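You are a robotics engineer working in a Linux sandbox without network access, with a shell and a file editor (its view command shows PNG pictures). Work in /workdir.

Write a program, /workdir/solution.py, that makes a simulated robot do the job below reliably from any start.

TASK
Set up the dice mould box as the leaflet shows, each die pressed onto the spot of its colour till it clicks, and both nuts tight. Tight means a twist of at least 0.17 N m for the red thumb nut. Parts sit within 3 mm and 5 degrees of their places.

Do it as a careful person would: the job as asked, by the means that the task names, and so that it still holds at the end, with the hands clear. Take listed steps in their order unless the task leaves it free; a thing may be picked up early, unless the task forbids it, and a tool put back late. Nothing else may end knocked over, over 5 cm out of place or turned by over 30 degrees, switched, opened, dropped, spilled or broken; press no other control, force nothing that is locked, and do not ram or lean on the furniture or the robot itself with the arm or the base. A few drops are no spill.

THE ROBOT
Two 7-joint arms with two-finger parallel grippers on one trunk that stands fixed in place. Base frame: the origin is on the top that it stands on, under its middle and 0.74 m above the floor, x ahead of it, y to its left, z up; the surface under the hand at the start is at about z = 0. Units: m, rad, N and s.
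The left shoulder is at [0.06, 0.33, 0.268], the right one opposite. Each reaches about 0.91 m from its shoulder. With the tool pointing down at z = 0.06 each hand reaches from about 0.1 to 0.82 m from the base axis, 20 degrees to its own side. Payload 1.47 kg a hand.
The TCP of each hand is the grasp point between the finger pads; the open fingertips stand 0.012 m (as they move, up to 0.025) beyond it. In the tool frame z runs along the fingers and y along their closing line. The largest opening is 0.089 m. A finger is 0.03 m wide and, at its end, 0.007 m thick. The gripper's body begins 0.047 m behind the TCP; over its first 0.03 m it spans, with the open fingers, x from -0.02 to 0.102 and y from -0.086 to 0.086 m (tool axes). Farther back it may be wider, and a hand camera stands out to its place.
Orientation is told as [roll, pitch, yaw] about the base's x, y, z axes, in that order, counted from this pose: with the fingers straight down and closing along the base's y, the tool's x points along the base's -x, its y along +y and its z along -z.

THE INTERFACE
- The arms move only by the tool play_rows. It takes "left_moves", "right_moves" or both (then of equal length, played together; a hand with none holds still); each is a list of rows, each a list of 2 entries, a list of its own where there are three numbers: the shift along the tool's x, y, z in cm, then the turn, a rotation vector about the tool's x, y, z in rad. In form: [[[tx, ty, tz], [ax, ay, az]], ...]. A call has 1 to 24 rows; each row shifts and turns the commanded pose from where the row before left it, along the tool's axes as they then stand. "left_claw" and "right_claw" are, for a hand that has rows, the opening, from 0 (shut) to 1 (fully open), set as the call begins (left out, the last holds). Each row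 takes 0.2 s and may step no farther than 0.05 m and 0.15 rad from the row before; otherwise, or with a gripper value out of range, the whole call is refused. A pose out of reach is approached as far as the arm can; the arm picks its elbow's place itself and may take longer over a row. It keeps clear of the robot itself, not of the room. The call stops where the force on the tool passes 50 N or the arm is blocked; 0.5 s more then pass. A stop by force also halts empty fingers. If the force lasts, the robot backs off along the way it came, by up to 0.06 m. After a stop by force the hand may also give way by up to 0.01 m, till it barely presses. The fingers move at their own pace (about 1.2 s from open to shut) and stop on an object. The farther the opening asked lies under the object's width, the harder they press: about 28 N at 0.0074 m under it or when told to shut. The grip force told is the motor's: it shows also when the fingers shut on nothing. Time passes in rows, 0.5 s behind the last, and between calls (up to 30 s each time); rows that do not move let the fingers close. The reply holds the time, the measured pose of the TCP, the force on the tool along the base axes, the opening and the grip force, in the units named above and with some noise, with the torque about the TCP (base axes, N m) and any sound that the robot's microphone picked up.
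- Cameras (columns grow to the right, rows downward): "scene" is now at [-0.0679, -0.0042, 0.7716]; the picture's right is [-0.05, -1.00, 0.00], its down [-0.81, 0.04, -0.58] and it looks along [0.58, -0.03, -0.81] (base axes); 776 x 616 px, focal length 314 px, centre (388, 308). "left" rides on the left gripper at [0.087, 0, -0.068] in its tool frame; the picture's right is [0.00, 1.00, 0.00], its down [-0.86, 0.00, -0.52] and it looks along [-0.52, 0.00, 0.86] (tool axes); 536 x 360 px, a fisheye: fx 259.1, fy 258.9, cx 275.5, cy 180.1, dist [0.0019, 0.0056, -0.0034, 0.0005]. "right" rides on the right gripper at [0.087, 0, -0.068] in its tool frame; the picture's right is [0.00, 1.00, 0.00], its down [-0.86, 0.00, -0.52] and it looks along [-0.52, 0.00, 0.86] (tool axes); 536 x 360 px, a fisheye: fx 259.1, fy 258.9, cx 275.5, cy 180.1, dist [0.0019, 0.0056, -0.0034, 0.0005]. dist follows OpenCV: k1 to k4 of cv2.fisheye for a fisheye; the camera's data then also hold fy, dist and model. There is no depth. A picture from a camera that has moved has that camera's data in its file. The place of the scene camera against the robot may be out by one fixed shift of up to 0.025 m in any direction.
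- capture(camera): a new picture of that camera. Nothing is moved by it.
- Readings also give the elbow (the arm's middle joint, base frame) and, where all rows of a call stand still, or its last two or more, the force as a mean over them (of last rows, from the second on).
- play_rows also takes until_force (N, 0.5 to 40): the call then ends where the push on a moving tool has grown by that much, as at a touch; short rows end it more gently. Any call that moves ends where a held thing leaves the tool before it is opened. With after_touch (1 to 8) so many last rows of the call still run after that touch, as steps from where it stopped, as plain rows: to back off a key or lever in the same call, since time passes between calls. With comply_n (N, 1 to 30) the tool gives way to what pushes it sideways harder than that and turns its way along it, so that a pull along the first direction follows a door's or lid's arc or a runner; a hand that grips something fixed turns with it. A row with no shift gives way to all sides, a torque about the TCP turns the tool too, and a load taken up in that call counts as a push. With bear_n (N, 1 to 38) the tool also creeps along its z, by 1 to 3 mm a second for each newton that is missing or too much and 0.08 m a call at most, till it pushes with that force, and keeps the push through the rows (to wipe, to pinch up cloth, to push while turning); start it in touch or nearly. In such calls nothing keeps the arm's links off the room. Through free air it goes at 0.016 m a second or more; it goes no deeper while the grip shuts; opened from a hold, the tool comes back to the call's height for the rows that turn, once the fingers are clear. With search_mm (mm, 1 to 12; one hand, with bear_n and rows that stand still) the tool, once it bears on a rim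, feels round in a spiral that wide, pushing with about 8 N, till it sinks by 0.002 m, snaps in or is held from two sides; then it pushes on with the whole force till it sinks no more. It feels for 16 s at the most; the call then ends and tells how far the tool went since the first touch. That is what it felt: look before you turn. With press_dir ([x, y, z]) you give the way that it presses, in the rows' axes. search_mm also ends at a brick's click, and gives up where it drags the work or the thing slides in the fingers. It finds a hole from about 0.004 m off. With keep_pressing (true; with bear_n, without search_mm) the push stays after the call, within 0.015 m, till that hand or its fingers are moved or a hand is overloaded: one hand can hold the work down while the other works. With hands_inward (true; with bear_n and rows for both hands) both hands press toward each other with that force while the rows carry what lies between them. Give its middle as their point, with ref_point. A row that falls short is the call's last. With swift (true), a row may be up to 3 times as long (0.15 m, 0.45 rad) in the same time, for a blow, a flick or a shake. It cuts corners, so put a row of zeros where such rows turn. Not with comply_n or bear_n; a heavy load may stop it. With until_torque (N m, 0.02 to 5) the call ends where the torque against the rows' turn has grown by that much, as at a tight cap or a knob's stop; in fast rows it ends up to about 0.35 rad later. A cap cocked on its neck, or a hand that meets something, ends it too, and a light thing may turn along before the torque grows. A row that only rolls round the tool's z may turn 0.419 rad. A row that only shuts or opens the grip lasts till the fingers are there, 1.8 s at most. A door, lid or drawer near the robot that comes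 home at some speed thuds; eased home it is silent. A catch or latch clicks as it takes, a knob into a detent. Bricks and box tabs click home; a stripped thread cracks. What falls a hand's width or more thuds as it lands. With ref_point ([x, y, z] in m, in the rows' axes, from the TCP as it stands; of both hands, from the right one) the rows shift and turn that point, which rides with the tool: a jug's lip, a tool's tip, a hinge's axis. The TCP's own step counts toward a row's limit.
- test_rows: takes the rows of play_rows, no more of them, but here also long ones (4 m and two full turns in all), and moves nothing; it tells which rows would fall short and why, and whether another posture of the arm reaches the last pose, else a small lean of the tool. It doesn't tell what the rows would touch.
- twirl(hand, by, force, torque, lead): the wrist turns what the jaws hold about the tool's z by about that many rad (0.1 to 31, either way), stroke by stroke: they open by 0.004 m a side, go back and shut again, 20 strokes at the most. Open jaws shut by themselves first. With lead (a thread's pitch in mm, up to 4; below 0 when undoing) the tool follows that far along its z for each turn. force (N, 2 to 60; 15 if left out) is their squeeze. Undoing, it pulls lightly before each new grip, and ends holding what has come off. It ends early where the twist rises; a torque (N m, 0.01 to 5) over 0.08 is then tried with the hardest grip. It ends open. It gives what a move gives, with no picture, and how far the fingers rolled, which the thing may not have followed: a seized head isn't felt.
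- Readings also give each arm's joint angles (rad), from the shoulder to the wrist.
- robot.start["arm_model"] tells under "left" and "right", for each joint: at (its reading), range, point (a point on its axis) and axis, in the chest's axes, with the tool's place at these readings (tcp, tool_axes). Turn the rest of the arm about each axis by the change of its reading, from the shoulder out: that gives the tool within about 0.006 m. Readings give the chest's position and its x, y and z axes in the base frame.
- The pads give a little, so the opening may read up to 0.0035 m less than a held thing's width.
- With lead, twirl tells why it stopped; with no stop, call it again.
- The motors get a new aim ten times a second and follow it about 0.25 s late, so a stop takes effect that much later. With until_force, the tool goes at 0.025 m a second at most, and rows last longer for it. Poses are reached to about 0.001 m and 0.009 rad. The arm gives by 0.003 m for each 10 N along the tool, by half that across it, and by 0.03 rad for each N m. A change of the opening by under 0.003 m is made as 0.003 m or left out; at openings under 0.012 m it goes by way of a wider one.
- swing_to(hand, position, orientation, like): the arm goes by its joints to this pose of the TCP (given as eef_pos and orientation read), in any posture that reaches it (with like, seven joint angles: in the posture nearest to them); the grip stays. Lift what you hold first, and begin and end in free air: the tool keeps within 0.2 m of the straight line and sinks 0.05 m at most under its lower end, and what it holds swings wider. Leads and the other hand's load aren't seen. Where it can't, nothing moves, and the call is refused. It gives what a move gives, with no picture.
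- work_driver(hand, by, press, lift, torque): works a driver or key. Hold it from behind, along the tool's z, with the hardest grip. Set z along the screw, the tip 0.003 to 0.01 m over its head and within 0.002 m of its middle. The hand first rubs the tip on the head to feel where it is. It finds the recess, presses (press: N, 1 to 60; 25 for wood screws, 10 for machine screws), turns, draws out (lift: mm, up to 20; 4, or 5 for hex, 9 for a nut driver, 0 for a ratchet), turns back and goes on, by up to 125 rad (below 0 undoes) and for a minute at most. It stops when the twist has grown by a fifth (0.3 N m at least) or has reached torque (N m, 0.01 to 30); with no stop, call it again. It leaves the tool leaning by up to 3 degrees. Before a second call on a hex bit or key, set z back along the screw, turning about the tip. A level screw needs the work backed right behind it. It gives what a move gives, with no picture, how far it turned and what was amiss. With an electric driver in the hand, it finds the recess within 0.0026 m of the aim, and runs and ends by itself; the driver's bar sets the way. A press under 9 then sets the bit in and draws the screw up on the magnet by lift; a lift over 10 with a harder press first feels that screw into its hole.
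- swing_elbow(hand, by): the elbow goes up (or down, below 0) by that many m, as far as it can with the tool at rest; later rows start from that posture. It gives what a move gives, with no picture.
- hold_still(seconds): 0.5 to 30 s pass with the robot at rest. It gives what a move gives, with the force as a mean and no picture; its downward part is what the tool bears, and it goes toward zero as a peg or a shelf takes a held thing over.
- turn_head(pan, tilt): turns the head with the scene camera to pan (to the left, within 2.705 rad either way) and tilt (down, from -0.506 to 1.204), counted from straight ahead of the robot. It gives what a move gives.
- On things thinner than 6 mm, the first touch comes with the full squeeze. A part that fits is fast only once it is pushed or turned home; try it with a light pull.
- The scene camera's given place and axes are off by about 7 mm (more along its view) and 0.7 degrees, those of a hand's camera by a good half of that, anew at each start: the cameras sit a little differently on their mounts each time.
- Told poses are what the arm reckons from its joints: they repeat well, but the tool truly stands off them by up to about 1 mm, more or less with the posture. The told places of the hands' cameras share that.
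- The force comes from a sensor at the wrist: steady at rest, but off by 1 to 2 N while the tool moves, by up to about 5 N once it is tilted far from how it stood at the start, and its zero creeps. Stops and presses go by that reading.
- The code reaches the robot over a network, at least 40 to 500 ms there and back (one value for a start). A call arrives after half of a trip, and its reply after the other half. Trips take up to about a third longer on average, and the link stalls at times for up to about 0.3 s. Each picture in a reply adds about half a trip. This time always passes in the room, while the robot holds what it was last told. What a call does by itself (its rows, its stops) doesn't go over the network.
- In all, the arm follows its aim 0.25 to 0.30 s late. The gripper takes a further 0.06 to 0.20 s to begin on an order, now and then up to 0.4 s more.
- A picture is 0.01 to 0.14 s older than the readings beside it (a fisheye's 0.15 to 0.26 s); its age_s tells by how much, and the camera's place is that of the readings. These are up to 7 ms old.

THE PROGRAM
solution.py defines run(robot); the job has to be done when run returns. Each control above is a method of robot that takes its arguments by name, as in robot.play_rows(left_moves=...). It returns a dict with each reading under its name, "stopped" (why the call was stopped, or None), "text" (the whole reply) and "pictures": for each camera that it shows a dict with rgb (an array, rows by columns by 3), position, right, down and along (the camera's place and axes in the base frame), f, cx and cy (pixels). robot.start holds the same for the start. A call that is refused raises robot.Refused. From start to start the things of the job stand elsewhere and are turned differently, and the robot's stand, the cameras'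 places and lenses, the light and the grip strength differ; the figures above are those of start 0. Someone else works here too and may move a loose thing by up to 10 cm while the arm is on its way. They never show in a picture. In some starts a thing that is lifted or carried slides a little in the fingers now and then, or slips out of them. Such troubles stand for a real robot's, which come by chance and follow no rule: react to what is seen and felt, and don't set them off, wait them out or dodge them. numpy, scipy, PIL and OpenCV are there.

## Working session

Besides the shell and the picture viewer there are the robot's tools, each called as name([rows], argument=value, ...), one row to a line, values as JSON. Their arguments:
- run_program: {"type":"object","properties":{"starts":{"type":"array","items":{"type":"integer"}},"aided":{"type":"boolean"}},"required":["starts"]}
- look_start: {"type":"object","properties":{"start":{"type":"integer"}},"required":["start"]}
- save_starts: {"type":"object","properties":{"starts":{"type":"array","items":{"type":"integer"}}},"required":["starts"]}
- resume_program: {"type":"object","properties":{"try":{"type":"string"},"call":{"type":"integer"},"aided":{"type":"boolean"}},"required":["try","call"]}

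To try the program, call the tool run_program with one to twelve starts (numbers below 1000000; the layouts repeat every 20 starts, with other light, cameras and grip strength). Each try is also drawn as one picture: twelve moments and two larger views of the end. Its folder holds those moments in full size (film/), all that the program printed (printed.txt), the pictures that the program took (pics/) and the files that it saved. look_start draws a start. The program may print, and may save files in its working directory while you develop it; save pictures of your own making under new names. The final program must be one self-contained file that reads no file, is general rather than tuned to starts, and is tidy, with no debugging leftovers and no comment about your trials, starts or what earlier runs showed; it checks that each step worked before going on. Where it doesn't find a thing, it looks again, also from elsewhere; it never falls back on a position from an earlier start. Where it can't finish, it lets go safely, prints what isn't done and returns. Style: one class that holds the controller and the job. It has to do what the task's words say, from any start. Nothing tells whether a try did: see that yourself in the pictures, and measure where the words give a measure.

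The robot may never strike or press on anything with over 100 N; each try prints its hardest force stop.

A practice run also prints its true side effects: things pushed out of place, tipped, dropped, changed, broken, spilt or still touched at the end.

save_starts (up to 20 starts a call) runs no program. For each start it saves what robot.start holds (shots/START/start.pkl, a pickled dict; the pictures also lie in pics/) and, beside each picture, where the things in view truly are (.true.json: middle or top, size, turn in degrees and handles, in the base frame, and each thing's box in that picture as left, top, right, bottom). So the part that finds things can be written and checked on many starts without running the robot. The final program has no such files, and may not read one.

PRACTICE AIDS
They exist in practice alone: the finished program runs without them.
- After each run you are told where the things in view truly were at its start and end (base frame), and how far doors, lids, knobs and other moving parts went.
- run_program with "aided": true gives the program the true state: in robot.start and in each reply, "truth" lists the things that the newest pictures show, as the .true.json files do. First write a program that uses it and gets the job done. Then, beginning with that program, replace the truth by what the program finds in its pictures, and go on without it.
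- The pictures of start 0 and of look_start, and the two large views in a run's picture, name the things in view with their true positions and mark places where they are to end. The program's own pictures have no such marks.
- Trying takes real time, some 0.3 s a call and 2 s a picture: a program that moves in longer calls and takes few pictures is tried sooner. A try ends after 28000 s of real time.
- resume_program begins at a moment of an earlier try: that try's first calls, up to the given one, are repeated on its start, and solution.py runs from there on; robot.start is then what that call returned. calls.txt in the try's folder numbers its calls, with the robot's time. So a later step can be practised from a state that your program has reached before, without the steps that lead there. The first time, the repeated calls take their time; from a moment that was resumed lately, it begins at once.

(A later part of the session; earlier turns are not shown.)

```bash
cd /workdir && cat dev/geo.py dev/parts.py; cat dev/dbg.py dev/resume.py dev/stop.py; cat tmp/t1.py
```

```text
"""Sets up the dice mould box: seven dice, four posts, four walls, the clamp frame and two nuts.

Everything is found with the hand cameras, which are first calibrated on the base's coloured spots.
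Parts that lie on their side are stood up by passing them from one hand to the other.
"""
import itertools
import re
from types import SimpleNamespace as Bag

import cv2
import numpy as np
from scipy.spatial import ConvexHull, KDTree
from scipy.spatial.transform import Rotation

MM = 1e-3
AHEAD, LEFT, UP = np.eye(3)
DOWN = np.diag([-1.0, 1.0, -1.0])
HANDS = ("left", "right")
OTHER = {"left": "right", "right": "left"}
SIDE = {"left": 1, "right": -1}
FULL_OPEN = 0.089
WRIST = 0.247
ELBOW_ROOM = 0.62
CAMERA = np.array([0.087, 0, -0.068])
MAST = np.array([-0.025, 0, 0])
JOINT_GIVE, TOOL_GIVE = 1.05e-3, 0.16e-3
AWKWARD = 13
SPARE_ROUNDS = 40


# ---------------------------------------------------------------------- geometry

def turn(vec):
    """Rotation matrix of a rotation vector."""
    return cv2.Rodrigues(np.array(vec, float))[0]


def turn_vec(rot):
    return Rotation.from_matrix(rot).as_rotvec()


def pose(pos=(0, 0, 0), rot=None):
    out = np.eye(4)
    out[:3, 3] = pos
    if rot is not None:
        out[:3, :3] = rot
    return out


def flat_pose(x, y, yaw, z=0.0):
    return pose((x, y, z), turn(UP * yaw))


def tool_down(pos, yaw):
    return pose(pos, turn(UP * yaw) @ DOWN)


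def raised(at, by):
    return pose(UP * by) @ at


def backed(tool, by):
    return tool @ pose(-UP * by)


def turned_about(point, rot):
    return pose(point - rot @ point, rot)


def inv(at):
    return pose(-at[:3, :3].T @ at[:3, 3], at[:3, :3].T)


def carry(at, points):
    return np.asarray(points, float) @ at[:3, :3].T + at[:3, 3]


def apart(a, b):
    """Distance and angle between two poses."""
    return norm(a[:3, 3] - b[:3, 3]), norm(turn_vec(a[:3, :3].T @ b[:3, :3]))


def wrap(angle):
    return (angle + np.pi) % (2 * np.pi) - np.pi


def heading(vec):
    return np.arctan2(vec[1], vec[0])


def norm(vec):
    return np.linalg.norm(vec, axis=-1)


def unit(vec):
    return vec / max(norm(vec), 1e-9)


def eased(count):
    share = np.arange(1, count + 1) / count
    return 0.5 * share + 0.5 * share ** 2 * (3 - 2 * share)


def ring(radius, z, count=24, phase=0.0):
    a = phase + 2 * np.pi * np.arange(count) / count
    return np.c_[radius * np.cos(a), radius * np.sin(a), np.full(count, z)]


def grid(xs, ys, zs):
    return np.array(list(itertools.product(xs, ys, zs)), float)


def box(x0, x1, y0, y1, z0, z1):
    return grid((x0, x1), (y0, y1), (z0, z1))


def box_gap(boxes, points):
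    """Least distance from some boxes to some points, up to 0.04 m; below zero inside a box."""
    low, high = boxes[:, 0::2], boxes[:, 1::2]
    points = points[((points > low.min(0) - 0.04) & (points < high.max(0) + 0.04)).all(1)][:, None]
    out = np.maximum(low - points, points - high)
    return (norm(out.clip(0)) + out.max(-1).clip(None, 0)).min(initial=0.04)


# ---------------------------------------------------------------------- the parts (sizes in mm)

def solid(colour, *pieces, step=5, spacing=2, shade=-np.inf):
    """A shape made of convex pieces given by their corners, with a cloud of points on its skin.

    step: the cloud's mesh. spacing: how many pixels apart its outline is probed in a picture.
    shade: the height under which its outline is not trusted, since a side in shade loses its colour."""
    skins, hulls = [], [ConvexHull(piece, qhull_options="QJ") for piece in pieces]
    for piece, hull in zip(pieces, hulls):
        skin = []
        for a, b, c in piece[hull.simplices]:
            n = int(2 * max(norm(a - b), norm(b - c), norm(c - a)) / step) + 1
            shares = np.argwhere(np.add.outer(np.arange(n + 1), np.arange(n + 1)) <= n) / n
            skin.append(a + shares @ [b - a, c - a])
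        skin = np.vstack(skin)
        skin = skin[np.argsort(-norm((skin - piece.mean(0)) / (np.ptp(piece, axis=0) + 0.1)))]
        skins.append(skin[np.unique(np.round(skin / step), axis=0, return_index=True)[1]])
    skins = [np.vstack(pair) for pair in zip(pieces, skins)]

    def ranges(groups):
        ends = np.cumsum([0] + [len(group) for group in groups])
        return [np.arange(a, b) for a, b in zip(ends[:-1], ends[1:])]

    return Bag(colour=colour, points=np.vstack(pieces) * MM, pieces=ranges(pieces), spacing=spacing, shade=shade * MM,
               cloud=np.vstack(skins) * MM, patches=ranges(skins), faces=[hull.equations for hull in hulls])


def finger_tip(opening):
    """How far the fingertips stand beyond the TCP."""
    return 25.4 * MM - 13.4 * MM * (opening / FULL_OPEN) ** 3


def gripper_boxes(opening):
    """The hand as boxes (x0, x1, y0, y1, z0, z1) in the tool's axes; the first four are the fingers."""
    half, tip = opening / 2 / MM, finger_tip(opening) / MM
    sides = [(-16, 16, half, half + 7, tip - 42, tip), (-8.5, 8.5, half, half + 12.5, tip - 42, tip - 11),
             (-17, 17, half, half + 20, tip - 54, tip - 40), (-17, 17, 0, max(half + 29, 50), -60, tip - 54)]
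    sides = [b for x0, x1, y0, y1, *z in sides for b in ((x0, x1, y0, y1, *z), (x0, x1, -y1, -y0, *z))]
    body = [(-24, 24, -56, 56, -62, -44), (-39, 39, -56, 56, -150, -58), (30, 113, -17, 17, -115, -64),
            (-61, -30, -15, 15, -136, -82), (-48, 48, -48, 48, -290, -150)]
    return np.array(sides + body) * MM


def resting(shape, rot, period, spread=(5, 5, 0.3, 0, 0, 0.3), floor=0.0, look=None):
    """A way of lying on the table: its pose over the origin, how firm it is and the outline to look for."""
    points = shape.points @ rot.T
    middle = (points.min(0) + points.max(0)) / 2
    return Bag(pose=pose([-middle[0], -middle[1], floor - points[:, 2].min()], rot), look=look or shape, spread=spread,
               yaws=np.arange(0, period, min(0.26, CELL / norm(shape.points[:, :2]).max())))


def make_part(shape, spins, ends, width, tips, turns, rests, pinches, entry, offsets=((0, 0),), leans=(0,), crown=(0, 0)):
    """spins, ends: its symmetries. width, tips, turns, offsets, leans: its grips from above when upright.

    pinches: (point, closing line, width, extra cost) for other poses. entry: how deep it goes into its seat.
    crown: how far the fingers are apart to press on it, and how far under its top they then bear."""
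    middle = (shape.points.min(0) + shape.points.max(0)) / 2 * UP
    flips = [np.eye(4), turned_about(middle, turn(AHEAD * np.pi))][:ends]
    grips = [tool_down([x * MM, y * MM, tips * MM + finger_tip(width * MM)], np.radians(yaw))
             @ turned_about(UP * 0.017, turn(LEFT * lean)) for lean in leans for x, y in offsets for yaw in turns]
    return Bag(shape=shape, middle=middle, flips=flips, spins=[flat_pose(0, 0, 2 * np.pi * k / spins) for k in range(spins)],
               width=width * MM, grips=grips, rests=rests, entry=entry * MM, crown=(crown[0] * MM, 2 * middle[2] - crown[1] * MM),
               pinches=[(np.array(p) * MM, across, w * MM, cost) for p, across, w, cost in pinches])


def make_die(colour, fold, height, rings, pinch, width):
    """A die on its foot. rings: (radius, share of the height, phase in degrees) of the head's corners."""
    head = [ring(r, 14.5 + share * height, fold, np.radians(phase)) for r, share, phase in rings]
    head = np.vstack(head + [[[0, 0, 14.5], [0, 0, 14.5 + height]]])
    shape = solid(colour, head, np.vstack([ring(8.7, 0), ring(8.7, 9), ring(2.9, 14, 8)]),
                  np.vstack([ring(2.9, 14, 8), ring(2.9, 17.5, 8)]))
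    rests = []
    for roll in np.arange(6) * np.pi / 3 / fold:
        corners = head[head[:, 2] > 15] @ turn(UP * roll).T
        rim = 9 if (corners[:, 0] < 8.7).all() else 0
        pitch = np.pi / 2 - np.arctan2(corners[:, 0] - 8.7, corners[:, 2] - rim).max()
        rests.append(resting(shape, turn(LEFT * pitch) @ turn(UP * roll), 2 * np.pi, (5, 5, 0.4, 0.15, 0.03, 0.3)))
    rests = [rests, [resting(shape, np.eye(3), 2 * np.pi / fold)]]
    flat_top = rings[-1][1] == 1
    if flat_top:
        rests.append([resting(shape, turn(AHEAD * np.pi), 2 * np.pi / fold)])
    waist = 14.5 + (height if flat_top else height / 2)
    turns = pinch + 90 + np.arange(0, 360, 180 / fold if fold % 2 else 360 / fold)
    pinches = [((0, 0, -1), None, 17.6, 0), ((0, 0, 9), None, 19, 7), ((0, 0, waist + 4), None, 21, 7)]
    radius, share, phase = rings[-1]
    slope = (1 - share) * height / ring(radius, 0, fold, np.radians(phase - pinch))[:, 0].max()
    return make_part(shape, 24, 1, width, waist - 7.5, turns, rests, pinches, 5, crown=(0, 0) if flat_top else (8, 4 * slope))


def make_wall(length):
    shape, over_rack = (solid("glass", box(-length / 2, length / 2, -2, 2, low, 50)) for low in (0, 9))
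    rests = [[resting(shape, np.eye(3), np.pi, (5, 5, 0.5, 0, 0, 0.1), 5 * MM, over_rack)],
             [resting(shape, turn(AHEAD * np.pi / 2), np.pi)]]
    pinches = [((x, 0, 25), UP, 50, 0) for x in (-39, 39)] + [((0, 0, 25), UP, 50, 7), ((0, 0, 25), LEFT, 4, 7)]
    return make_part(shape, 2, 2, 4, 35, (0, 180), rests, pinches, 50, leans=(0, 0.35, -0.35))


def make_post():
    shape = solid("black", box(-9.9, 9.9, -9.9, 9.9, 0, 56.6))
    rests = [[resting(shape, np.eye(3), np.pi / 2)], [resting(shape, turn(LEFT * np.pi / 2), np.pi)]]
    pinches = [((0, 0, z), across, 20.2, cost) for across in (AHEAD, LEFT)
               for z, cost in ((2, 0.3), (14, 0), (42.6, 0), (54.6, 0.3), (28.3, 7))]
    return make_part(shape, 4, 2, 20.2, 38, (0, 90, 180, 270), rests, pinches, 7)


def make_frame():
    ends = [np.vstack([box(s * 67, s * 86, -56, 56, 0, 10), box(s * 86, s * 116, -11, 11, 0, 10)]) for s in (1, -1)]
    shape = solid("teal", box(-86, 86, 37.5, 56, 0, 10), box(-86, 86, -56, -37.5, 0, 10), *ends, step=8)
    bars = [(0, 46.75), (0, -46.75)]
    return make_part(shape, 2, 2, 18.2, 1.5, (0, 180), [[resting(shape, np.eye(3), np.pi)]],
                     [((x, y, 5), across, w, 3) for x, y in bars for across, w in ((LEFT, 18.2), (UP, 10))], 24, bars)


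def make_nut():
    shape = solid("red", np.vstack([ring(12.5, 6), ring(12.5, 14)]), np.vstack([ring(6, 0, 12), ring(6, 6, 12)]))
    rests = [[resting(shape, turn(LEFT * np.radians(tilt)), period)] for tilt, period in ((0, 0.1), (90, 2 * np.pi), (180, 0.1))]
    pinches = [((0, 0, 10), None, 25.2, 4), ((0, 0, -4), None, 12, 0)]
    return make_part(shape, 12, 1, 25.2, 5, range(0, 360, 30), rests, pinches, 8, crown=(12, 0))


TEN_SIDED = (5, 23.0, [(11.4, 0.447, 0), (11.4, 0.553, 36)], 18, 21.7)
PARTS = {
    "frame": make_frame(), "long wall": make_wall(138), "short wall": make_wall(78),
    "post": make_post(), "nut": make_nut(),
    "red": make_die("red", 3, 16.7, [(11.6, 1, 0)], 0, 17.3),
    "orange": make_die("orange", 3, 27.4, [(12.85, 1 / 3, 0), (12.85, 2 / 3, 60)], 30, 22.6),
    "yellow": make_die("yellow", 4, 24.0, [(11.9, 0.5, 0)], 45, 17.0),
    "green": make_die("green", *TEN_SIDED),
    "pink": make_die("pink", *TEN_SIDED),
    "blue": make_die("blue", 3, 23.0, [(7.66, 0.127, 0), (10.83, 1 / 3, 37.8), (10.83, 1 / 3, -37.8),
                                       (10.83, 2 / 3, 22.2), (10.83, 2 / 3, 97.8), (7.66, 0.873, 60)], 30, 21.5),
    "purple": make_die("purple", 5, 25.0, [(11.0, 0.276, 0), (11.0, 0.724, 36)], 18, 21.3),
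}

# The mould base, in its own axes from the middle of its underside.
BASE_TOP = 14.1
SPOTS = {"green": (48, 18), "yellow": (16, 18), "orange": (-16, 18), "red": (-48, 18),
         "purple": (34, -16), "blue": (0, -16), "pink": (-34, -16)}
SPOT_SHAPES = {colour: solid(colour, ring(13, BASE_TOP, 32) + [x, y, 0]) for colour, (x, y) in SPOTS.items()}
PLATE = solid("white", box(-119.4, 119.4, -64.4, 64.4, 0.6, BASE_TOP - 0.2), step=8, spacing=4, shade=13)
RODS = solid("white", *[box(x - 3, x + 3, -3, 3, BASE_TOP, 88) for x in (-104, 104)])
RACK = solid("white", box(-135, 135, -45, 45, 0, 14), step=8, spacing=6)
SLOTS = {kind: [pose([x * MM, y * MM, 0]) for y in (28, -28)] for kind, x in (("long wall", -50), ("short wall", 85))}
THREAD_PITCH = 1.0
THREAD_LENGTH = 6.0
NUT_TORQUE, NUT_LEAST = 0.23, 0.195

# The leaflet on its stand, from the table under the middle of its lower edge, facing along x.
SHEET = pose([0, 0, 6], turn(LEFT * np.radians(-120)))
LEAFLET = solid("white", *[carry(SHEET, box(a, a + 99, b, b + 105, 0, 5)) for a in (0, 99, 198) for b in (-210, -105, 0, 105)],
                step=12, spacing=10)
STAND = solid("white", np.vstack([box(-200, 3, -213, 213, 0, 8), box(-152, -145, -213, 213, 264, 265)]), step=11)

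# The leaflet's steps; each seat is (part, x, y, z, yaw in degrees) on the base.
STEPS = [
    [(colour, *SPOTS[colour], BASE_TOP, 0) for colour in ("green", "yellow", "orange", "red")],
    [(colour, *SPOTS[colour], BASE_TOP, 0) for colour in ("purple", "blue", "pink")],
    [("post", x, y, 7.3, 0) for x in (75, -75) for y in (45, -45)],
    [("long wall", 0, y, 14, 0) for y in (45, -45)],
    [("short wall", x, 0, 14, 90) for x in (75, -75)],
    [("frame", 0, 0, 64, 0)],
    [("nut", x, 0, 80, 0) for x in (104, -104)],
]

# Where each hand waits and looks at the table from: distance and bearing from its shoulder, height and tilt.
PARK = (0.32, 40, 0.34)
STATIONS = [(0.42, 18, 0.32, 20), (0.5, -15, 0.32, 0), (0.44, -30, 0.32, 20), (0.3, -45, 0.33, 0), (0.32, 40, 0.33, 0)]
MORE_STATIONS = [(0.55, 12, 0.32, -10), (0.6, -20, 0.32, -15), (0.5, -42, 0.32, -10), (0.3, -10, 0.34, -15), (0.25, 35, 0.34, -15)]




import pickle, sys, time, traceback
np.set_printoptions(precision=1, suppress=True, linewidth=200)
LOG = open("log.txt", "w")
SAVE = True
SPARE_ROUNDS = 20
def log(*a): print(*a, file=LOG, flush=True)
def xyz(T): return (T[:3, 3] * 1e3)
Plain = MouldBoxJob
class MouldBoxJob(Plain):
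    depth = 0; ncall = 0; npic = 0
    def t(s): return "%4d %6.1f" % (s.ncall, s.now["time_s"]) + "  " * s.depth
    def call(s, control, **k):
        stop = Plain.call(s, control, **k); s.ncall += 1
        if control == "hold_still" and "heard" not in s.now: return stop
        h = k.get("hand") or ("left" if "left_moves" in k else "right")
        o = {a: v for a, v in k.items() if not a.endswith(("_moves", "position", "orientation", "like", "hand"))}
        log(s.t(), ".", control[:5], h[0], len(k.get(h + "_moves", ())), " ".join("%s=%.2g" % (a[-5:], v) for a, v in o.items()), xyz(s.tool(h)), "F", s.force(h), "w%.1f" % (s.width(h) * 1e3),
            stop[:110], s.now.get("heard", ""), s.now.get("fingers rolled", ""), "q" + ",".join("%.1f" % v for v in s.joints(h)[:6]) if control == "swing_to" or "blocked" in stop or len(k.get(h + "_moves", ())) > 13 else "")
        return stop
    def verdict(s, hand, poses):
        s.ncall += 1; return Plain.verdict(s, hand, poses)
    def barred(s, hand, tool):
        r = Plain.barred(s, hand, tool)
        if r: log(s.t(), "barred", hand, xyz(tool), tool[:3, 2])
        return r
    def in_reach(s, hand, poses):
        r = Plain.in_reach(s, hand, poses)
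        if not r: log(s.t(), "test fails", hand, xyz(poses[-1]), "top %.2f" % max(p[2, 3] for p in poses))
        return r
    def look(s, hand):
        raw = {}
        robot = s.robot
        def capture(camera):
            raw.update(robot.capture(camera=camera)); return raw
        s.robot = Bag(capture=capture)
        s.robot.hold_still = robot.hold_still; s.robot.Refused = robot.Refused
        try: cam = Plain.look(s, hand)
        finally: s.robot = robot
        s.ncall += 1; s.npic += 1; cam.n = s.npic
        if SAVE:
            d = dict(raw["pictures"][hand]); d["rgb"] = cv2.imencode(".webp", d["rgb"], [cv2.IMWRITE_WEBP_QUALITY, 101])[1]
            now = {k: v for k, v in s.now.items() if k not in ("pictures", "text")}
            def plain(t): return Bag(**{k: v for k, v in vars(t).items() if k not in ("rests", "views")}, ri=next((i for i, r in enumerate(PARTS[t.kind].rests) if r is t.rests), None))
            state = dict(arms=s.arms, steps=s.steps, base=s.base, leaflet=s.leaflet, rack=s.rack, loose=[plain(t) for t in s.loose])
            with open("views%d.pkl" % (s.npic // 60), "ab") as f: pickle.dump((s.npic, hand, d, now, state, raw.get("truth")), f)
        s.truth = raw.get("truth")
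        log(s.t(), "pic", s.npic, hand)
        return cam
    def true_in(s, kind, near):
        T = [np.array(t["centre"]) for t in getattr(s, "truth", None) or () if all(w in t["name"] for w in kind.split()) and "centre" in t]
        return (min(T, key=lambda p: norm(p - near)) - near) * 1e3 if T else ""
    def take_stock(s, cams):
        r = Plain.take_stock(s, cams)
        log(s.t(), "stock", " | ".join("%s %s %.2f z%.1f" % (t.kind, (carry(t.pose, PARTS[t.kind].middle) * 1e3).round().astype(int), t.score, t.pose[2, 2]) for t in s.loose)); return r
    def inspect(s, hand, thing):
        p = carry(thing.pose, PARTS[thing.kind].middle)
        try: Plain.inspect(s, hand, thing)
        finally:
            q = carry(thing.pose, PARTS[thing.kind].middle); log(s.t(), "inspect", thing.kind, "%.2f" % thing.score, (q - p) * 1e3, "truth", s.true_in(thing.kind, q))
    def fit_resting(s, cams, kind, rests, near, yaws, reach, count):
        f = Plain.fit_resting(s, cams, kind, rests, near, yaws, reach, count)
        if reach == 3: log(s.t(), "on spot", kind, "%.2f" % f.score, xyz(f.pose) - xyz(near), "truth", s.true_in(kind, carry(f.pose, PARTS[kind].middle)))
        return f
    def refit_load(s, hand, cams):
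        f = Plain.refit_load(s, hand, cams); l = s.arms[hand].load
        log(s.t(), "load", l.kind, len(cams), f, "|".join("%.2f %s" % (g.score, g.x * 1e3) for g in LAST[-(3 if cams[1:] or l.kind == "frame" else 1):]), "truth", s.true_in(l.kind, carry(s.tool(hand) @ l.hold, PARTS[l.kind].middle))); return f
    def refit_base(s, cams, spread=2.0):
        b = s.base; r = Plain.refit_base(s, cams, spread)
        log(s.t(), "base", r, "%.2f" % LAST[-1].score, xyz(s.base) - xyz(b), "%.1f" % (wrap(heading(s.base[:3, 0]) - heading(b[:3, 0])) * 1e3)); return r
    def side_view(s, hand):
        t = time.process_time(); r = Plain.side_view(s, hand); log(s.t(), "side", len(r), "base %.2f" % LAST[-1].score, LAST[-1].x * 1e3, "cpu %.1f" % (time.process_time() - t)); return r
    def calibrate(s, hand, far):
        r = Plain.calibrate(s, hand, far); log(s.t(), "eye", hand, len(r), s.arms[hand].eye * 1e3, xyz(s.base), np.degrees(heading(s.base[:3, 0]))); return r
    def choose(s, *a):
        w = Plain.choose(s, *a); log(s.t(), "choose", w.kind, w.hand, w.ready, "%.1f" % w.cost, xyz(w.tool), "open %.0f" % (w.opening * 1e3)); return w
    def plan_meeting(s, giver):
        t = time.process_time(); m = Plain.plan_meeting(s, giver); log(s.t(), "meeting", m and ("%.1f" % m.cost, xyz(m.offer), m.offer[:3, 2]), "cpu %.1f" % (time.process_time() - t)); return m
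def traced(name):
    def method(s, *a, **k):
        log(s.t(), name, *[x if isinstance(x, (str, int, float)) else getattr(x, "kind", "") for x in a]); s.depth += 1
        try:
            r = getattr(Plain, name)(s, *a, **k)
            if r is not None: log(s.t(), name, "->", r)
            return r
        except RuntimeError as e:
            log(s.t(), "!!", name, e); raise
        finally: s.depth -= 1
    setattr(MouldBoxJob, name, method)
for name in "fill put_in hand_over set_down survey lower_in slot_in press feel_top turn_nut free_hands get_ready hunt shove probe die_is_on".split(): traced(name)
LAST = [None]; plain_fit = fit
def fit(*a, **k):
    LAST.append(plain_fit(*a, **k)); del LAST[:-4]; return LAST[-1]
def run(robot):
    job = MouldBoxJob(robot)
    try: job.work()
    except Exception:
        log(traceback.format_exc()); print(traceback.format_exc()[-600:])
    import resource
    print("t=%.0f calls=%d pics=%d cpu=%.0f mem=%.0f" % (job.now["time_s"], job.ncall, job.npic, time.process_time(), resource.getrusage(resource.RUSAGE_SELF).ru_maxrss / 1e3))

import base64, zlib
STATE = pickle.loads(zlib.decompress(base64.b64decode(b'eJzVWglYE9caDUIg4oL4XOoOdQEUsWBrqUKvGqlYNG4F22qrExhIIFuzKGCxWArC6+BDGaRQnoo8K1ZUVCq0NVx8pVTFKrK4gOyL7GBRaqFIJ8vwJCEBU+Lnm48vmfz3n3vPf+bcM3dmCDaKsZlLkW9BuDVmhAi5Ily+x0G9xThGFQcIUBGOmW1mcwUclIFwUZEA8UTxaNxmkyIxEBXycWwST8IVBNht9+QLUTuuhCNmI0IhEoBjo7cLUU8+TyQWSjzFxGEYVZ6JYyY8L0VKNO5GCcXpBkx8H74Jt3YzcDMJxVljMKqXbHDZISO8HfGIcEWrIWbghDMYjHd7iU3+4UYR48wIumPq1amPx0U2AayEReHvLYORLgX3rlbkwXyM2IkwWM7s+ISb/AqEuT4BM+//uxOkBzICy58YZuHE4Zgxh81li0U4azTLTAaHZd4Hxm1EGM6aEkEXRIXbHFjFp2Upv5eXT7zc6+FAybIKSaopCqAsV22vveBk1nrjW7iIl2RwyWWkWjtaY9vM3tcFt+/2XhNcTFNrVwAT8Nk8DcAMFcCSM2aGNm3MOAO2FlyqnjCjCGScNXyAWd8CmuIc/8DjtvQEuNEvflfCsRJwsaOn0L+hAgSnL/+86pdwIAdMLQaHg+f9N+xEJdjSvOhHK7MCcOWrHw9FmV0DN5Yxbh3YVqUx/iXnQffJh7dBwTrmuPffyga812U9lwF5QUaIP6q9HMqAWzt8bf7Jf+Stqgd5Fz54/H1xDSBbIlbsqM17tQDIBn9Kvw1nOPqsYvOboU3LmMzX4qpARYL5cenlBiAZEU+bdjgTdue2Xv1pZQNscLXrteypAolP7OvOzM0G8zZTkw4urQZ+CzpjS6MbwEL69KaqJVMB4uBODE0Hf558mL+OuRwq8SjLEfP5nAHKMXIzUpQTTMInD1d2B3/5ISPSuP22WrfK32DbOdh82ClbdXhA9vfRU3pXS1MhoGjdlDANETZXK8rGLmm3Q1wzmGAcwGjPKQCI8CITvVUIGh2M08J8SoHvl3fux8Xkg63lRqKx/FaYsmPkjD1jfwSMsmNxIX6lIL7wW+bJ6iJg020etnicf+YbK+d1dJq3wt0TzqyuDBwiShO+AOWxeT74arKBMCI+4oUzMBMhKhaiiJjYNUQD0IEEFCqvxDF3wYpFduUISO7y607BLOCv3JOTq7wDIXenX0tuxQ6wr4bXWOUaAoSZVeOjJ1vCZTn+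7TR7b6g4nT4ImzdA54bEj0mEEb3+PyNiTR3IhkY/zAlftjc4eBm1d+8yWZcSJkYVsn1YYpxlrPBM1kjN4Nc5CCd1pvUApOfIT58G1EIpxvz+uHsnXOD72piffukCsyfmTPp8ei3cVRJatzTyD9Byl5bdtJQqNzHWzJfNvVhzh2Jb1UumZm21KIKqtqUanwBy7n/3xSWw2tB/1BzrCpjgfuTU6bvlwMqeljL9w2yl7ZTBufKJXgE+mJx+i1JWBq45ZJ+z492BpD1pipsvcZJuOlQJHsnccF4RdCBcoSZEYVssWx0cC3BG/nHU50IrBG98/MOa0fmQbAl/VHJnrygH2KJTqt6fXA0VRtoARr0jw35XWUEdyJD58VfVYHxI1rVEl2aQKiOipRTIfSnrayA3uvZS+HXdjBP1rs1Kq1istJoNSgeb32cZ8koWD92sNgDyu2P/ZvGc2Mq+32SF5AgkZ8p2qDqyZaqQdaBlaDbAWqoN4ceHojZ8v7se/GqRN7EivgZ2tkrn7z+9FYxdfxZHwwtAUEfPm2VE/JXP/tMZv7setlC3YGcfipVqqoTIwnPT1jF3wIbYIsq9QDEc6eodW9nbBt/bZHU0IrVoaAhXrAZnMjY2hc7MYK1ksOgM1irNU/ri1vujPeO5MDTRotPDaj3Y+enjmKApPsA+zmK8kOYLG+p22pnO4oEd4hP5RWYeYMa6RSvGzPJSnCy3ga1oE2E0bfdC5EYjoJFGI8GoIjEqEOEf4dbEH+k3mJEfm+dFrLx8hCjKwzEjAV80kIGqqUCNi649vpfE0clAlRNyz6l8fWQs76AGDtsBcbntlFRgQ7sYGHuzORzUSyvQ/cbRl4Oi8uBE6Lq6tL61r2MSqDIOyTy9AKWKhWwCZwRG8+JLmGJvCQePkDD73H4/ZhyAcjj8XTgrShfSFVMq6oWQzorVhjB32Wfeh4/WEes8xbcqQmUc5qq0DyvCwxGsIyr08oUIzwf9e/RC1cH0Al4rvS8FQnV6DYWySagTt8pp+BJwa/rPw2vfCvj2kiqC/gjbYf88/XCLPuPNMvkKJELi3lpHihOyLYhLa6JGdxhYPDoWoJViI3lmBUxe+3594MWmvh5JhMo4JPP0glBdvkZMjkRXcjUNpRfoWslNUZLXLbvV6C1X61EZh2SeXhAOQK6AzfP7e8rVaA4vjlxNqwgSoaZVhD7IVTEH2VpNrCPBi+XbBY3WYHonSeBsekKjtx1xsi2MrwsavisbNNk2YfG8bxL73JVEqIw7kXl6QaimXtZTvfKqURYvDa/Dg3C4edVoCC+NXuH/pV4H4/UF6FXB2wE13vojbAf98/SjVxWjHcnh83wsdiEcjp7WCoNpI6Bhnj0tRZ/3ES8UoZp6fR0NKBS9UqtRHsNOrZoxkJuuhqsLtSoCNhWx+ELxUBQ8yCzse7anOgsHAzd8NL8UCNUV7DGognU1uGEFHst4RiLPKITqLUS4+roVGixPsVZOfd4KkP4iN+RJdF0NL027sjPzyA8aV22DAVO8yEp73gKekY+/zgaoxK7xCq4n7ChK3D0jgzwrPjbukevR7CboXWp1+/qNctCWHiShWizNdJ9QfG1+QQU4bTXrLhGHl9OQNbK86z9fzHnb0DyTOv8L8/P0MDBtTfjOM1ccM6dQXLrfPPTq20+PXXrc29sGnsyyDAxaib89FMyYCQdFvDmoWCvS8jSwavvvbeDg2blhY/acAMFbVn0eX39PGvXQ3b5kQQGIVsQhmZdls7FkJb1W+ujJZ9y9HjgIdPvkz6mtd5yjZuO254pqnUkE3ZtrkmfftMocElIjIeLppxXmLLMc+xHXY8DpGNc7c562wfQP0q90vHrd+Z6g6eTN2FIyDsi8m0l29qc/KnZ+15ZCKSkvBGY/j310I7lY2liW1PHEILcPZox1MbNhysyhEUrl8GUvCfrNPl/eoALO2D89548Pj4C1DlYJ1n+2QXfXC8Y7/lXnbHjx7B6rihIyDtKVeTnGtt8lHnjgPGVxvtHdRQUwmlGZchzUS8+fcjdtLKh17pE/1mgDzm94/La2ceEQn8eLZP+FgrNMMWORJ8JBhHi04uWto/aXt3RayMGt5jfzGwEeRmQR994o4of7JhNV+54iPug0YoyjkpY2ZfsIIRt3ozznFLdBE2NKf2sDsw8kxbzTnQKu5cUcGn9+r3TjOwmRGL+QjEMy7z2niMkSk0ipfc60G6ExBSB5ycYTVsbBziwX31d+747sO7t1klFfWbpM07DC6M+Q7zeykp6pq44uerR+YoOiLt9UlVZZ1aM2K6v2TSNiz111vWNjW0hPG4g08djy4M040Cjuypx1b5806Mufi39fX0nGIZlXbWlvQv8k3nlNaCesZ5QAwYa8+NQ5Ec5x4hUutDnxUrKa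zNHjdl29Zalb1WtDa9YGWWqpevl7sFWlalRi9xc2Lq6Y')))
def get_ready(s):
    global SPARE_ROUNDS
    SPARE_ROUNDS = 8 - sum(x.filled is not None for st in STATE["steps"] for x in st)
    s.arms, s.steps, s.base, s.leaflet, s.rack = (STATE[k] for k in ("arms", "steps", "base", "leaflet", "rack"))
    s.seats = [x for st in s.steps for x in st]; s.loose = STATE["loose"]
    for t in s.loose: t.views = []; t.rests = PARTS[t.kind].rests[vars(t).pop("ri") or 0]
    for h, a in s.arms.items(): a.aim = s.tool(h)
    PREPARE(s)
    s.free_table = 0; raise RuntimeError("resumed")
MouldBoxJob.get_ready = get_ready
def PREPARE(s): pass
def stop_at(s, seat, f=MouldBoxJob.fill):
    if seat.kind == "frame": s.tight = True
    else: return f(s, seat)
MouldBoxJob.fill = stop_at
exec(open('/workdir/tmp/ld.py').read())
r=Run('035_start80'); L=[]; kind='short wall'; part=PARTS[kind]
H=[n for n,l in r.pics('hunt') if 'short wall' in l]; print(H)
for n0 in H[:1]:
    j=r.restore(n0+1); far=[r.cam(m) for m in range(n0-9,n0+1)]
    j.find_table(far); j.find_rack(far); j.take_stock(far); j.loose=[t for t in j.loose if t.kind!=kind]
    first=np.array([.41,.41,.012]); print('rack',xyy(j.rack),'leaflet',xyy(j.leaflet))
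    near=[j.unsure_behind(c,kind) for c in [r.cam(m) for m in range(n0+1,n0+4)]+j.closest(far,first[None],1)]
    f=j.fit_anyhow(near,kind,first); print('fit %.2f'%f.score,carry(f.pose,part.middle)*1e3,f.pose[:3,1]*10)
    L+=[label(over(c,[(part.shape,f.pose),(RACK,j.rack)],2,(first,110)),str(c.n)) for c in near]
    w=Bag(kind=kind,pose=f.pose,score=f.score,rests=None); j.loose.append(w); P=j.obstacles(w)
    t=time.time()
    for p in j.pushes(w): print(p.tool[:3,3]*1e3,p.tool[:2,0],p.shift*1e3,'%.1f'%p.cost,np.array([j.strain('left',at,0,P) for at in (p.tool,pose(p.shift)@p.tool)]))
    print(time.time()-t)
sheet(L,4)
```

```bash
cd /workdir && cat tmp/ed.py tmp/ld.py | head -90; cat tmp/mk2.sh tmp/res.py; cat dev/vis.py
```

```text
def sub(f,a,b):
    f='/workdir/dev/'+f+'.py';s=open(f).read(); assert s.count(a)==1,(f,s.count(a),a); open(f,'w').write(s.replace(a,b))
def cut(f,a,b,new):
    f='/workdir/dev/'+f+'.py';s=open(f).read(); assert s.count(a)==1,(f,s.count(a),a); i=s.index(a);j=len(s) if b is None else s.index(b,i+1); open(f,'w').write(s[:i]+new+s[j:])
import pickle,json,time,sys,glob,copy
exec("".join(open('/workdir/dev/'+f).read() for f in ("geo.py","vis.py","parts.py","ctl.py","see.py","job.py")))
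np.set_printoptions(precision=1,suppress=True,linewidth=190)
class Run:
    def __init__(s,name):
        s.name=name; s.V={}
        for f in sorted(glob.glob(f'/workdir/runs/{name}/views*.pkl')):
            with open(f,'rb') as fh:
                while True:
                    try: v=pickle.load(fh)
                    except EOFError: break
                    s.V[v[0]]=v
        st=int(name.split('start')[1].split('_')[0])%20
        s.robot=Bag(start=pickle.load(open(f'/workdir/shots/{st}/start.pkl','rb')))
        s.job=MouldBoxJob(s.robot)
    def restore(s,n):
        _,h,d,now,state,truth=s.V[n]; j=s.job; state=copy.deepcopy(state)
        j.now=now; j.arms=state['arms']; j.steps=state['steps']; j.seats=[x for st in j.steps for x in st]
        [vars(x).setdefault('misses',0) for x in j.seats]; [vars(a).setdefault('retreat',None) for a in j.arms.values()]
        [setattr(a,'gain',a.gain/255) for a in j.arms.values() if a.gain is not None and a.gain[0]>.5]
        j.base,j.leaflet,j.rack=state['base'],state['leaflet'],state['rack']
        j.loose=state['loose']
        for t in j.loose: t.views=[]; t.rests=PARTS[t.kind].rests[t.ri] if t.ri is not None and t.ri<len(PARTS[t.kind].rests) else PARTS[t.kind].rests[0]
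        s.truth=truth; return j
    def arm(s,n):
        _,h,d,now,state,truth=s.V[n]; j=s.job; j.now=now
        d=dict(d); d['rgb']=cv2.imdecode(d['rgb'],1)
        j.robot=Bag(hold_still=lambda seconds:now,capture=lambda camera:{**now,'pictures':{h:d}}); return h
    def cam(s,n):
        c=s.job.look(s.arm(n)); c.n=n; return c
    def true(s,n,name):
        return [t for t in s.V[n][5] or () if all(w in t['name'] for w in name.split())]
    def pics(s,word):
        """picture numbers that precede log lines with a word"""
        out=[];last=0
        for l in open(f'/workdir/runs/{s.name}/log.txt'):
            w=l.split()
            if len(w)>3 and w[2]=='pic': last=int(w[3])
            elif len(w)>2 and w[2]==word: out.append((last,l.strip()))
        return out
def over(cam,things,k=1,crop=None):
    im=(cv2.resize((cam.rgb*(cam.gain if cam.rgb.dtype==np.uint8 else 1))**.8*(.6+.4*cam.clear[...,None]),None,fx=k,fy=k,interpolation=cv2.INTER_CUBIC).clip(0,1)*255).astype('uint8')
    for sh,T in things:
        P=carry(T,sh.points);a,b,t=outline(cam,P,sh)
        for p in ((project(cam,P[a]+t*(P[b]-P[a]))+.5)*k-.5)[::2 if k==1 else 1]:
            i,j=int(round(p[1])),int(round(p[0]))
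            if 0<=i<im.shape[0] and 0<=j<im.shape[1]: im[i,j]=(255,0,255)
    if crop is not None:
        c=project(cam,crop[0]);r=crop[1];x,y=int(np.clip(c[0],r,536-r)),int(np.clip(c[1],r,360-r))
        im=im[(y-r)*k:(y+r)*k,(x-r)*k:(x+r)*k]
    return np.ascontiguousarray(im)
def label(im,t):
    cv2.putText(im,t,(3,12),0,0.42,(0,0,0),3);cv2.putText(im,t,(3,12),0,0.42,(255,255,255),1);return im
def sheet(L,cols,f='/workdir/tmp/a.png'):
    h=max(i.shape[0] for i in L);w=max(i.shape[1] for i in L)
    L=[np.pad(i,((0,h-i.shape[0]),(0,w-i.shape[1]),(0,0))) for i in L];L+=[L[0]*0]*(-len(L)%cols)
    cv2.imwrite(f,np.vstack([np.hstack(L[i:i+cols]) for i in range(0,len(L),cols)])[...,::-1])
def xyy(T): return None if T is None else np.r_[T[:2,3]*1e3,np.degrees(heading(T[:3,0]))]
# usage: mk2.sh drop starts...
d=$1; shift; export OMP_NUM_THREADS=1 OPENBLAS_NUM_THREADS=1
echo "$@" | tr ' ' '\n' | xargs -P2 -I{} sh -c "timeout 560 python /workdir/tmp/mock.py {} $d > /workdir/tmp/mo{}.txt 2>&1"
for s in "$@"; do uniq -c /workdir/tmp/mo$s.txt | tail -n 9 | cut -c1-160; done
# usage: res.py run pic  -> dev/resume.py with the state of that picture
import sys,base64,zlib
exec(open('/workdir/tmp/ld.py').read())
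r=Run(sys.argv[1]); st=r.V[int(sys.argv[2])][4]
open('/workdir/dev/resume.py','w').write('''
import base64, zlib
STATE = pickle.loads(zlib.decompress(base64.b64decode(%r)))
def get_ready(s):
    global SPARE_ROUNDS
    SPARE_ROUNDS = %d - sum(x.filled is not None for st in STATE["steps"] for x in st)
    s.arms, s.steps, s.base, s.leaflet, s.rack = (STATE[k] for k in ("arms", "steps", "base", "leaflet", "rack"))
    s.seats = [x for st in s.steps for x in st]; s.loose = STATE["loose"]
    for t in s.loose: t.views = []; t.rests = PARTS[t.kind].rests[vars(t).pop("ri") or 0]
    for h, a in s.arms.items(): a.aim = s.tool(h)
    PREPARE(s)
    s.free_table = 0; raise RuntimeError("resumed")
MouldBoxJob.get_ready = get_ready
def PREPARE(s): pass
'''%(base64.b64encode(zlib.compress(pickle.dumps(st))),int(sys.argv[3])))
# ---------------------------------------------------------------------- pictures

# Hue range in degrees of each colour, and the saturation or else the chroma that it has at least.
COLOURS = {
    "red": (-12, 10, 0.52, 0.3), "orange": (11, 30, 0.6, 0.36), "yellow": (36, 62, 0.6, 0.38),
    "green": (85, 158, 0.33, 0.2), "teal": (163, 205, 0.26, 0.16), "blue": (207, 243, 0.33, 0.2),
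    "purple": (247, 295, 0.22, 0.2), "pink": (-50, -5, 0.2, 0.2), "table": (28, 56, 0.21, 1.0),
    "pale red": (-11, 10, 0.29, 0.3), "warm pink": (-50, 13, 0.24, 0.2),
}
ALIKE = {"glass": ("teal", "green", "blue"), "teal": ("glass",), "red": ("pink",), "pink": ("red",)}
WOOD = np.array([1.12, 1.0, 0.75])
CELL = 5 * MM
MAP_X, MAP_Y = np.arange(-0.15, 0.95, CELL), np.arange(-0.8, 0.85, CELL)


def project(cam, points):
    q = (np.asarray(points, float) - cam.pose[:3, 3]) @ cam.pose[:3, :3]
    r = np.maximum(np.hypot(q[..., 0], q[..., 1]), 1e-9)
    angle = np.arctan2(r, q[..., 2])
    scale = angle * np.polyval(np.r_[cam.dist[::-1], 1], np.minimum(angle * angle, 2)) / r
    return q[..., :2] * scale[..., None] * cam.focal + cam.centre


def sample(image, pixels):
    pixels = np.atleast_2d(pixels).astype(np.float32)
    if pixels.ndim == 2:
        return sample(image, pixels[None])[0]
    return cv2.remap(image, pixels[..., 0], pixels[..., 1], cv2.INTER_LINEAR)


def colour_mask(cam, colour):
    """Pixels of a colour (1.0 or 0.0), worked out once a picture."""
    if colour not in cam.masks:
        rgb = cam.rgb * cam.gain
        hue, sat, val = np.moveaxis(cv2.cvtColor(rgb, cv2.COLOR_RGB2HSV), -1, 0)
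        if colour == "black":
            mask = val < 0.21
        elif colour == "dark":
            mask = (val < 0.4) & (sat * val < 0.15)
        elif colour == "white":
            mask = (sat < 0.17) & (val > 0.3)
        elif colour == "glass":
            red, green, blue = np.moveaxis(cv2.blur(rgb, (3, 3)), -1, 0)
            mask = (green > red + 0.04) & (blue > 0.95 * red) & (blue < 1.35 * green) & (val > 0.17)
        else:
            low, high, least, chroma = COLOURS[colour]
            mask = ((hue - low) % 360 <= high - low) & ((sat > least) | (sat * val > chroma)) & (val > 0.1)
            if colour == "pink":
                mask &= (sat < 0.62) | (hue < 345)
            elif colour == "table":
                mask &= sat < 0.52
        cam.masks[colour] = mask
    return cam.masks[colour].astype(np.float32)


def paint(image, pixels, patches):
    for patch in patches:
        cv2.fillConvexPoly(image, cv2.convexHull(np.round(pixels[patch] * 8).astype(np.int32)), 1.0, shift=3)
    return image


def hiding(cam, things, margin=2):
    """The picture with some (shape, pose) pairs blanked out."""
    hidden = np.zeros_like(cam.clear)
    for shape, at in things:
        paint(hidden, project(cam, carry(at, shape.cloud)), shape.patches)
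    hidden = cv2.dilate(hidden, np.ones((2 * margin + 1,) * 2, np.uint8))
    return Bag(**{**vars(cam), "clear": cam.clear * (1 - hidden)})


def slide(cam, shape, at, reach):
    """Slides a silhouette to where it covers its colour best; gives the score and the shift in space."""
    points = carry(at, shape.cloud)
    pixels = project(cam, points)
    corner = np.floor(pixels.min(0)) - 5
    size = (np.ceil(pixels.max(0)) + 6 - corner).astype(int)
    inside = paint(np.zeros(size[::-1], np.float32), pixels - corner, shape.patches)
    band = cv2.dilate(inside, np.ones((7, 7), np.uint8)) - inside
    template = inside / max(inside.sum(), 1) - band / max(band.sum(), 1)
    move = np.float32([[1, 0, reach - corner[0]], [0, 1, reach - corner[1]]])
    window = cv2.warpAffine((colour_mask(cam, shape.colour) - 0.5) * cam.clear, move, size + 2 * reach)
    _, score, _, best = cv2.minMaxLoc(cv2.matchTemplate(window, template, cv2.TM_CCORR))
    probe = project(cam, points.mean(0) + [[0, 0, 0], [MM, 0, 0], [0, MM, 0]])
    return score, np.r_[np.linalg.lstsq((probe[1:] - probe[0]).T, np.array(best) - reach)[0] * MM, 0]


def outline(cam, points, shape):
    """Samples on the silhouette of a union of convex pieces, as (from, to, share) on its edges."""
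    view = points - cam.pose[:3, 3]
    axis = unit(view.mean(0))
    side = unit(np.cross(cam.pose[:3, 1], axis))
    flat = view @ np.c_[side, np.cross(axis, side)] / np.maximum(view @ axis, 0.01)[:, None] * cam.focal[0]
    hulls = [p[cv2.convexHull(flat[p].astype(np.float32), returnPoints=False)[:, 0]] for p in shape.pieces]
    found = []
    for k, hull in enumerate(hulls):
        after = np.roll(hull, -1)
        ends = np.r_[0, np.cumsum(norm(flat[after] - flat[hull]))]
        spacing = max(shape.spacing, ends[-1] / 600)
        along = np.arange(spacing / 2, ends[-1], spacing)
        edge = np.searchsorted(ends, along, side="right") - 1
        share = (along - ends[edge]) / np.diff(ends)[edge]
        a, b = hull[edge], after[edge]
        step = flat[b] - flat[a]
        at = flat[a] + share[:, None] * step + 1.5 * np.c_[step[:, 1], -step[:, 0]] / norm(step)[:, None]
        free = np.ones(len(at), bool)
        for other in hulls[:k] + hulls[k + 1:]:
            e = flat[np.roll(other, -1)] - flat[other]
            d = at[:, None] - flat[other]
            free &= ~(e[:, 0] * d[..., 1] - e[:, 1] * d[..., 0] > 0).all(1)
        found.append(np.c_[a, b, share][free])
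    found = np.vstack(found)
    return found[:, 0].astype(int), found[:, 1].astype(int), found[:, 2:]


def find_edges(cam, mask, at, normal, reach):
    """How far along each normal the picture steps from the part to its background."""
    t = np.arange(-reach - 3, reach + 3.01, 0.5)
    line = at[:, None] + t[:, None] * normal[:, None]
    total = np.cumsum(sample(mask, line), 1)
    drop = (2 * total[:, 6:-6] - total[:, 1:-11] - total[:, 11:-1]) / 5
    best = np.argmax(drop - 0.25 * abs(t[6:-6]) / reach, 1)
    rows = np.arange(len(at))
    rgb = sample(cam.rgb, line)[rows[:, None], best[:, None] + np.arange(2, 12)] * cam.gain
    inner, outer = rgb[:, :2].mean(1), rgb[:, -2:].mean(1)
    gap = inner - outer
    blend = np.einsum("ijk,ik->ij", rgb[:, 2:-2] - outer[:, None], gap) / (norm(gap)[:, None] ** 2 + 1e-6)
    return t[best + 4] - 0.25 + 0.5 * blend.clip(0, 1).sum(1), (drop[rows, best] > 0.55) & (norm(gap) > 0.06)


def match(cam, shape, at, reach):
    """Pairs a shape's silhouette with edges of the picture."""
    a, b, share = outline(cam, carry(at, shape.points), shape)
    along = shape.points[b] - shape.points[a]
    place = shape.points[a] + share * along
    pixels = project(cam, carry(at, place))
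    step = project(cam, carry(at, place + 1e-3 * along)) - pixels
    normal = np.c_[step[:, 1], -step[:, 0]] / np.maximum(norm(step), 1e-12)[:, None]
    offset, good = find_edges(cam, colour_mask(cam, shape.colour), pixels, normal, reach)
    visible = (sample(cam.clear, pixels) > 0.99) & (place[:, 2] > shape.shade)
    good &= visible
    return Bag(place=place[good], normal=normal[good], edge=(pixels + offset[:, None] * normal)[good],
               visible=int(visible.sum()), count=len(place))


def misfit(cam, at, pairs):
    return np.sum((project(cam, carry(at, pairs.place)) - pairs.edge) * pairs.normal, 1)


def settle(residual, x, spread, scale, rounds=2):
    """Robust least squares with a Gaussian prior about zero."""
    for _ in range(rounds):
        r = residual(x)
        jac = np.array([(residual(x + 1e-6 * e) - r) / 1e-6 for e in np.eye(len(x))]).T
        weight = 1 / (1 + (r / scale) ** 2) ** 2 / scale ** 2
        normal = jac.T @ (jac * weight[:, None]) + np.diag(spread ** -2.0)
        x = x - np.linalg.solve(normal, jac.T @ (weight * r) + x / spread ** 2)
    return x


def fit(cams, shapes, guess, spread, axes=None, reaches=(6, 3, 2)):
    """Fits a pose to silhouettes. spread: how far it may shift along (mm) and turn about (rad) the axes.

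    The score is the share of the visible outline that agrees with the pictures."""
    axes = guess if axes is None else axes
    spread = np.maximum(np.array(spread, float) * [MM, MM, MM, 1, 1, 1], 1e-6)
    views = list(itertools.product(cams, shapes))

    def place(x):
        return axes @ pose(x[:3], turn(x[3:])) @ inv(axes) @ guess

    def residual(x):
        at = place(x)
        return np.concatenate([misfit(cam, at, p) for (cam, _), p in zip(views, pairs)])

    x = np.zeros(6)
    for reach in reaches:
        pairs = [match(cam, shape, place(x), reach) for cam, shape in views]
        x = settle(residual, x, spread, reach / 3)
    visible, count = sum(p.visible for p in pairs), sum(p.count for p in pairs)
    agree = np.exp(-(residual(x) / 0.9) ** 2).sum()
    return Bag(x=x, pose=place(x), pairs=pairs, agree=agree, visible=visible, seen=visible / max(count, 1),
               score=agree / max(visible, 0.35 * count, 1))


def guess_anyhow(cams, shape, place):
    """Guesses at a shape that lies in any way near a place: many random poses climb into its colour."""
    rng, count = np.random.default_rng(0), 240
    middle, size = shape.points.mean(0), norm(shape.points - shape.points.mean(0)).max()
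    points = np.vstack([rng.permutation(shape.points)[:50], rng.permutation(shape.cloud)[:50]]) - middle
    maps = []
    for cam in cams:
        mask = colour_mask(cam, shape.colour) * cam.clear
        other = cv2.erode((cam.clear > mask).astype(np.uint8), np.ones((2, 2), np.uint8))
        outside, unsure = (cv2.distanceTransform(m, cv2.DIST_L2, 3).clip(0, 300) for m in (other, (1 - mask).astype(np.uint8)))
        maps.append(outside + 0.05 * unsure + 1.5 * (1 - mask))

    def cost(places, rots):
        at = places[:, None] + points @ rots.transpose(0, 2, 1)
        pixels = [project(cam, at).clip(0, np.array(cam.clear.shape[::-1]) - 1) for cam in cams]
        return sum(sample(m, p).mean(1) for m, p in zip(maps, pixels)) + (-at[..., 2].min(1)).clip(0) / MM

    places = place + rng.normal(0, 0.3 * size, (count, 3))
    rots = Rotation.from_quat(rng.normal(size=(count, 4))).as_matrix()
    costs = cost(places, rots)
    for step in np.geomspace(0.6, 0.03, 160):
        steps = step * rng.normal(size=(count, 6)) * rng.random((count, 1))
        moved, turned = places + 0.6 * size * steps[:, :3], Rotation.from_rotvec(steps[:, 3:]).as_matrix() @ rots
        new = cost(moved, turned)
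        better = new < costs
        places[better], rots[better], costs[better] = moved[better], turned[better], new[better]
    return [pose(places[k] - rots[k] @ middle, rots[k]) for k in np.argsort(costs)[:60:2]]


def evidence(cams, colour, z):
    """Map of how surely the level z is filled by a colour, by the vote of all pictures that show it."""
    yes, against, votes = 0, 0, 0
    for cam in cams:
        if z not in cam.levels:
            points = np.stack(np.broadcast_arrays(MAP_X[:, None], MAP_Y, z), -1)
            cam.levels[z] = np.round(project(cam, points)).astype(np.int16)
        x, y, height = cam.pose[:3, 3]
        weight = np.add.outer(np.float32((MAP_X - x) ** 2), np.float32((MAP_Y - y) ** 2 + (height - z) ** 2)) ** -1.5
        mask = colour_mask(cam, colour)
        layers = np.dstack([mask, (1 - mask) * (0.4 + 0.6 * colour_mask(cam, "table"))]) * cam.clear[..., None]
        hit, miss = np.moveaxis(cv2.remap(layers, cam.levels[z], None, cv2.INTER_NEAREST), -1, 0)
        yes, against, votes = yes + hit * weight, against + miss * weight, votes + hit
    return yes / (yes + against + 1e-3) * np.minimum(votes / 1.6, 1) ** 2


def find_pattern(level, probes, yaws, count=1):
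    """Best places on the table for probes (colour, weight, points); level(colour, z) gives the maps."""
    pad = 70
    best, best_yaw = np.full((len(MAP_X), len(MAP_Y)), -9.0), np.zeros((len(MAP_X), len(MAP_Y)))
    layers = [(colour, round(z / 0.006) * 0.006) for colour, _, points in probes for z in points[:, 2]]
    maps = {layer: np.pad(level(*layer), pad) for layer in set(layers)}
    weights = [weight / len(points) for _, weight, points in probes for _ in points]
    points = np.vstack([points for _, _, points in probes])
    for yaw in yaws:
        cells = np.round(points @ turn(UP * yaw).T / CELL).astype(int)[:, :2] + pad
        total = np.zeros(best.shape, np.float32)
        for layer, weight, (i, j) in zip(layers, weights, cells):
            total += weight * maps[layer][i:i + len(MAP_X), j:j + len(MAP_Y)]
        best_yaw[total > best] = yaw
        best = np.maximum(best, total)
    found = []
    for _ in range(count):
        i, j = np.unravel_index(best.argmax(), best.shape)
        found.append(Bag(score=best[i, j], pose=flat_pose(MAP_X[i], MAP_Y[j], best_yaw[i, j])))
        ends = carry(found[-1].pose, np.outer((-0.7, 0.7), AHEAD) * points[:, 0].max())
        ends = np.round((ends[:, :2] - [MAP_X[0], MAP_Y[0]]) / CELL).astype(int)[:, ::-1].tolist()
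        cv2.line(best, *ends, -9, 7)
    return found
```

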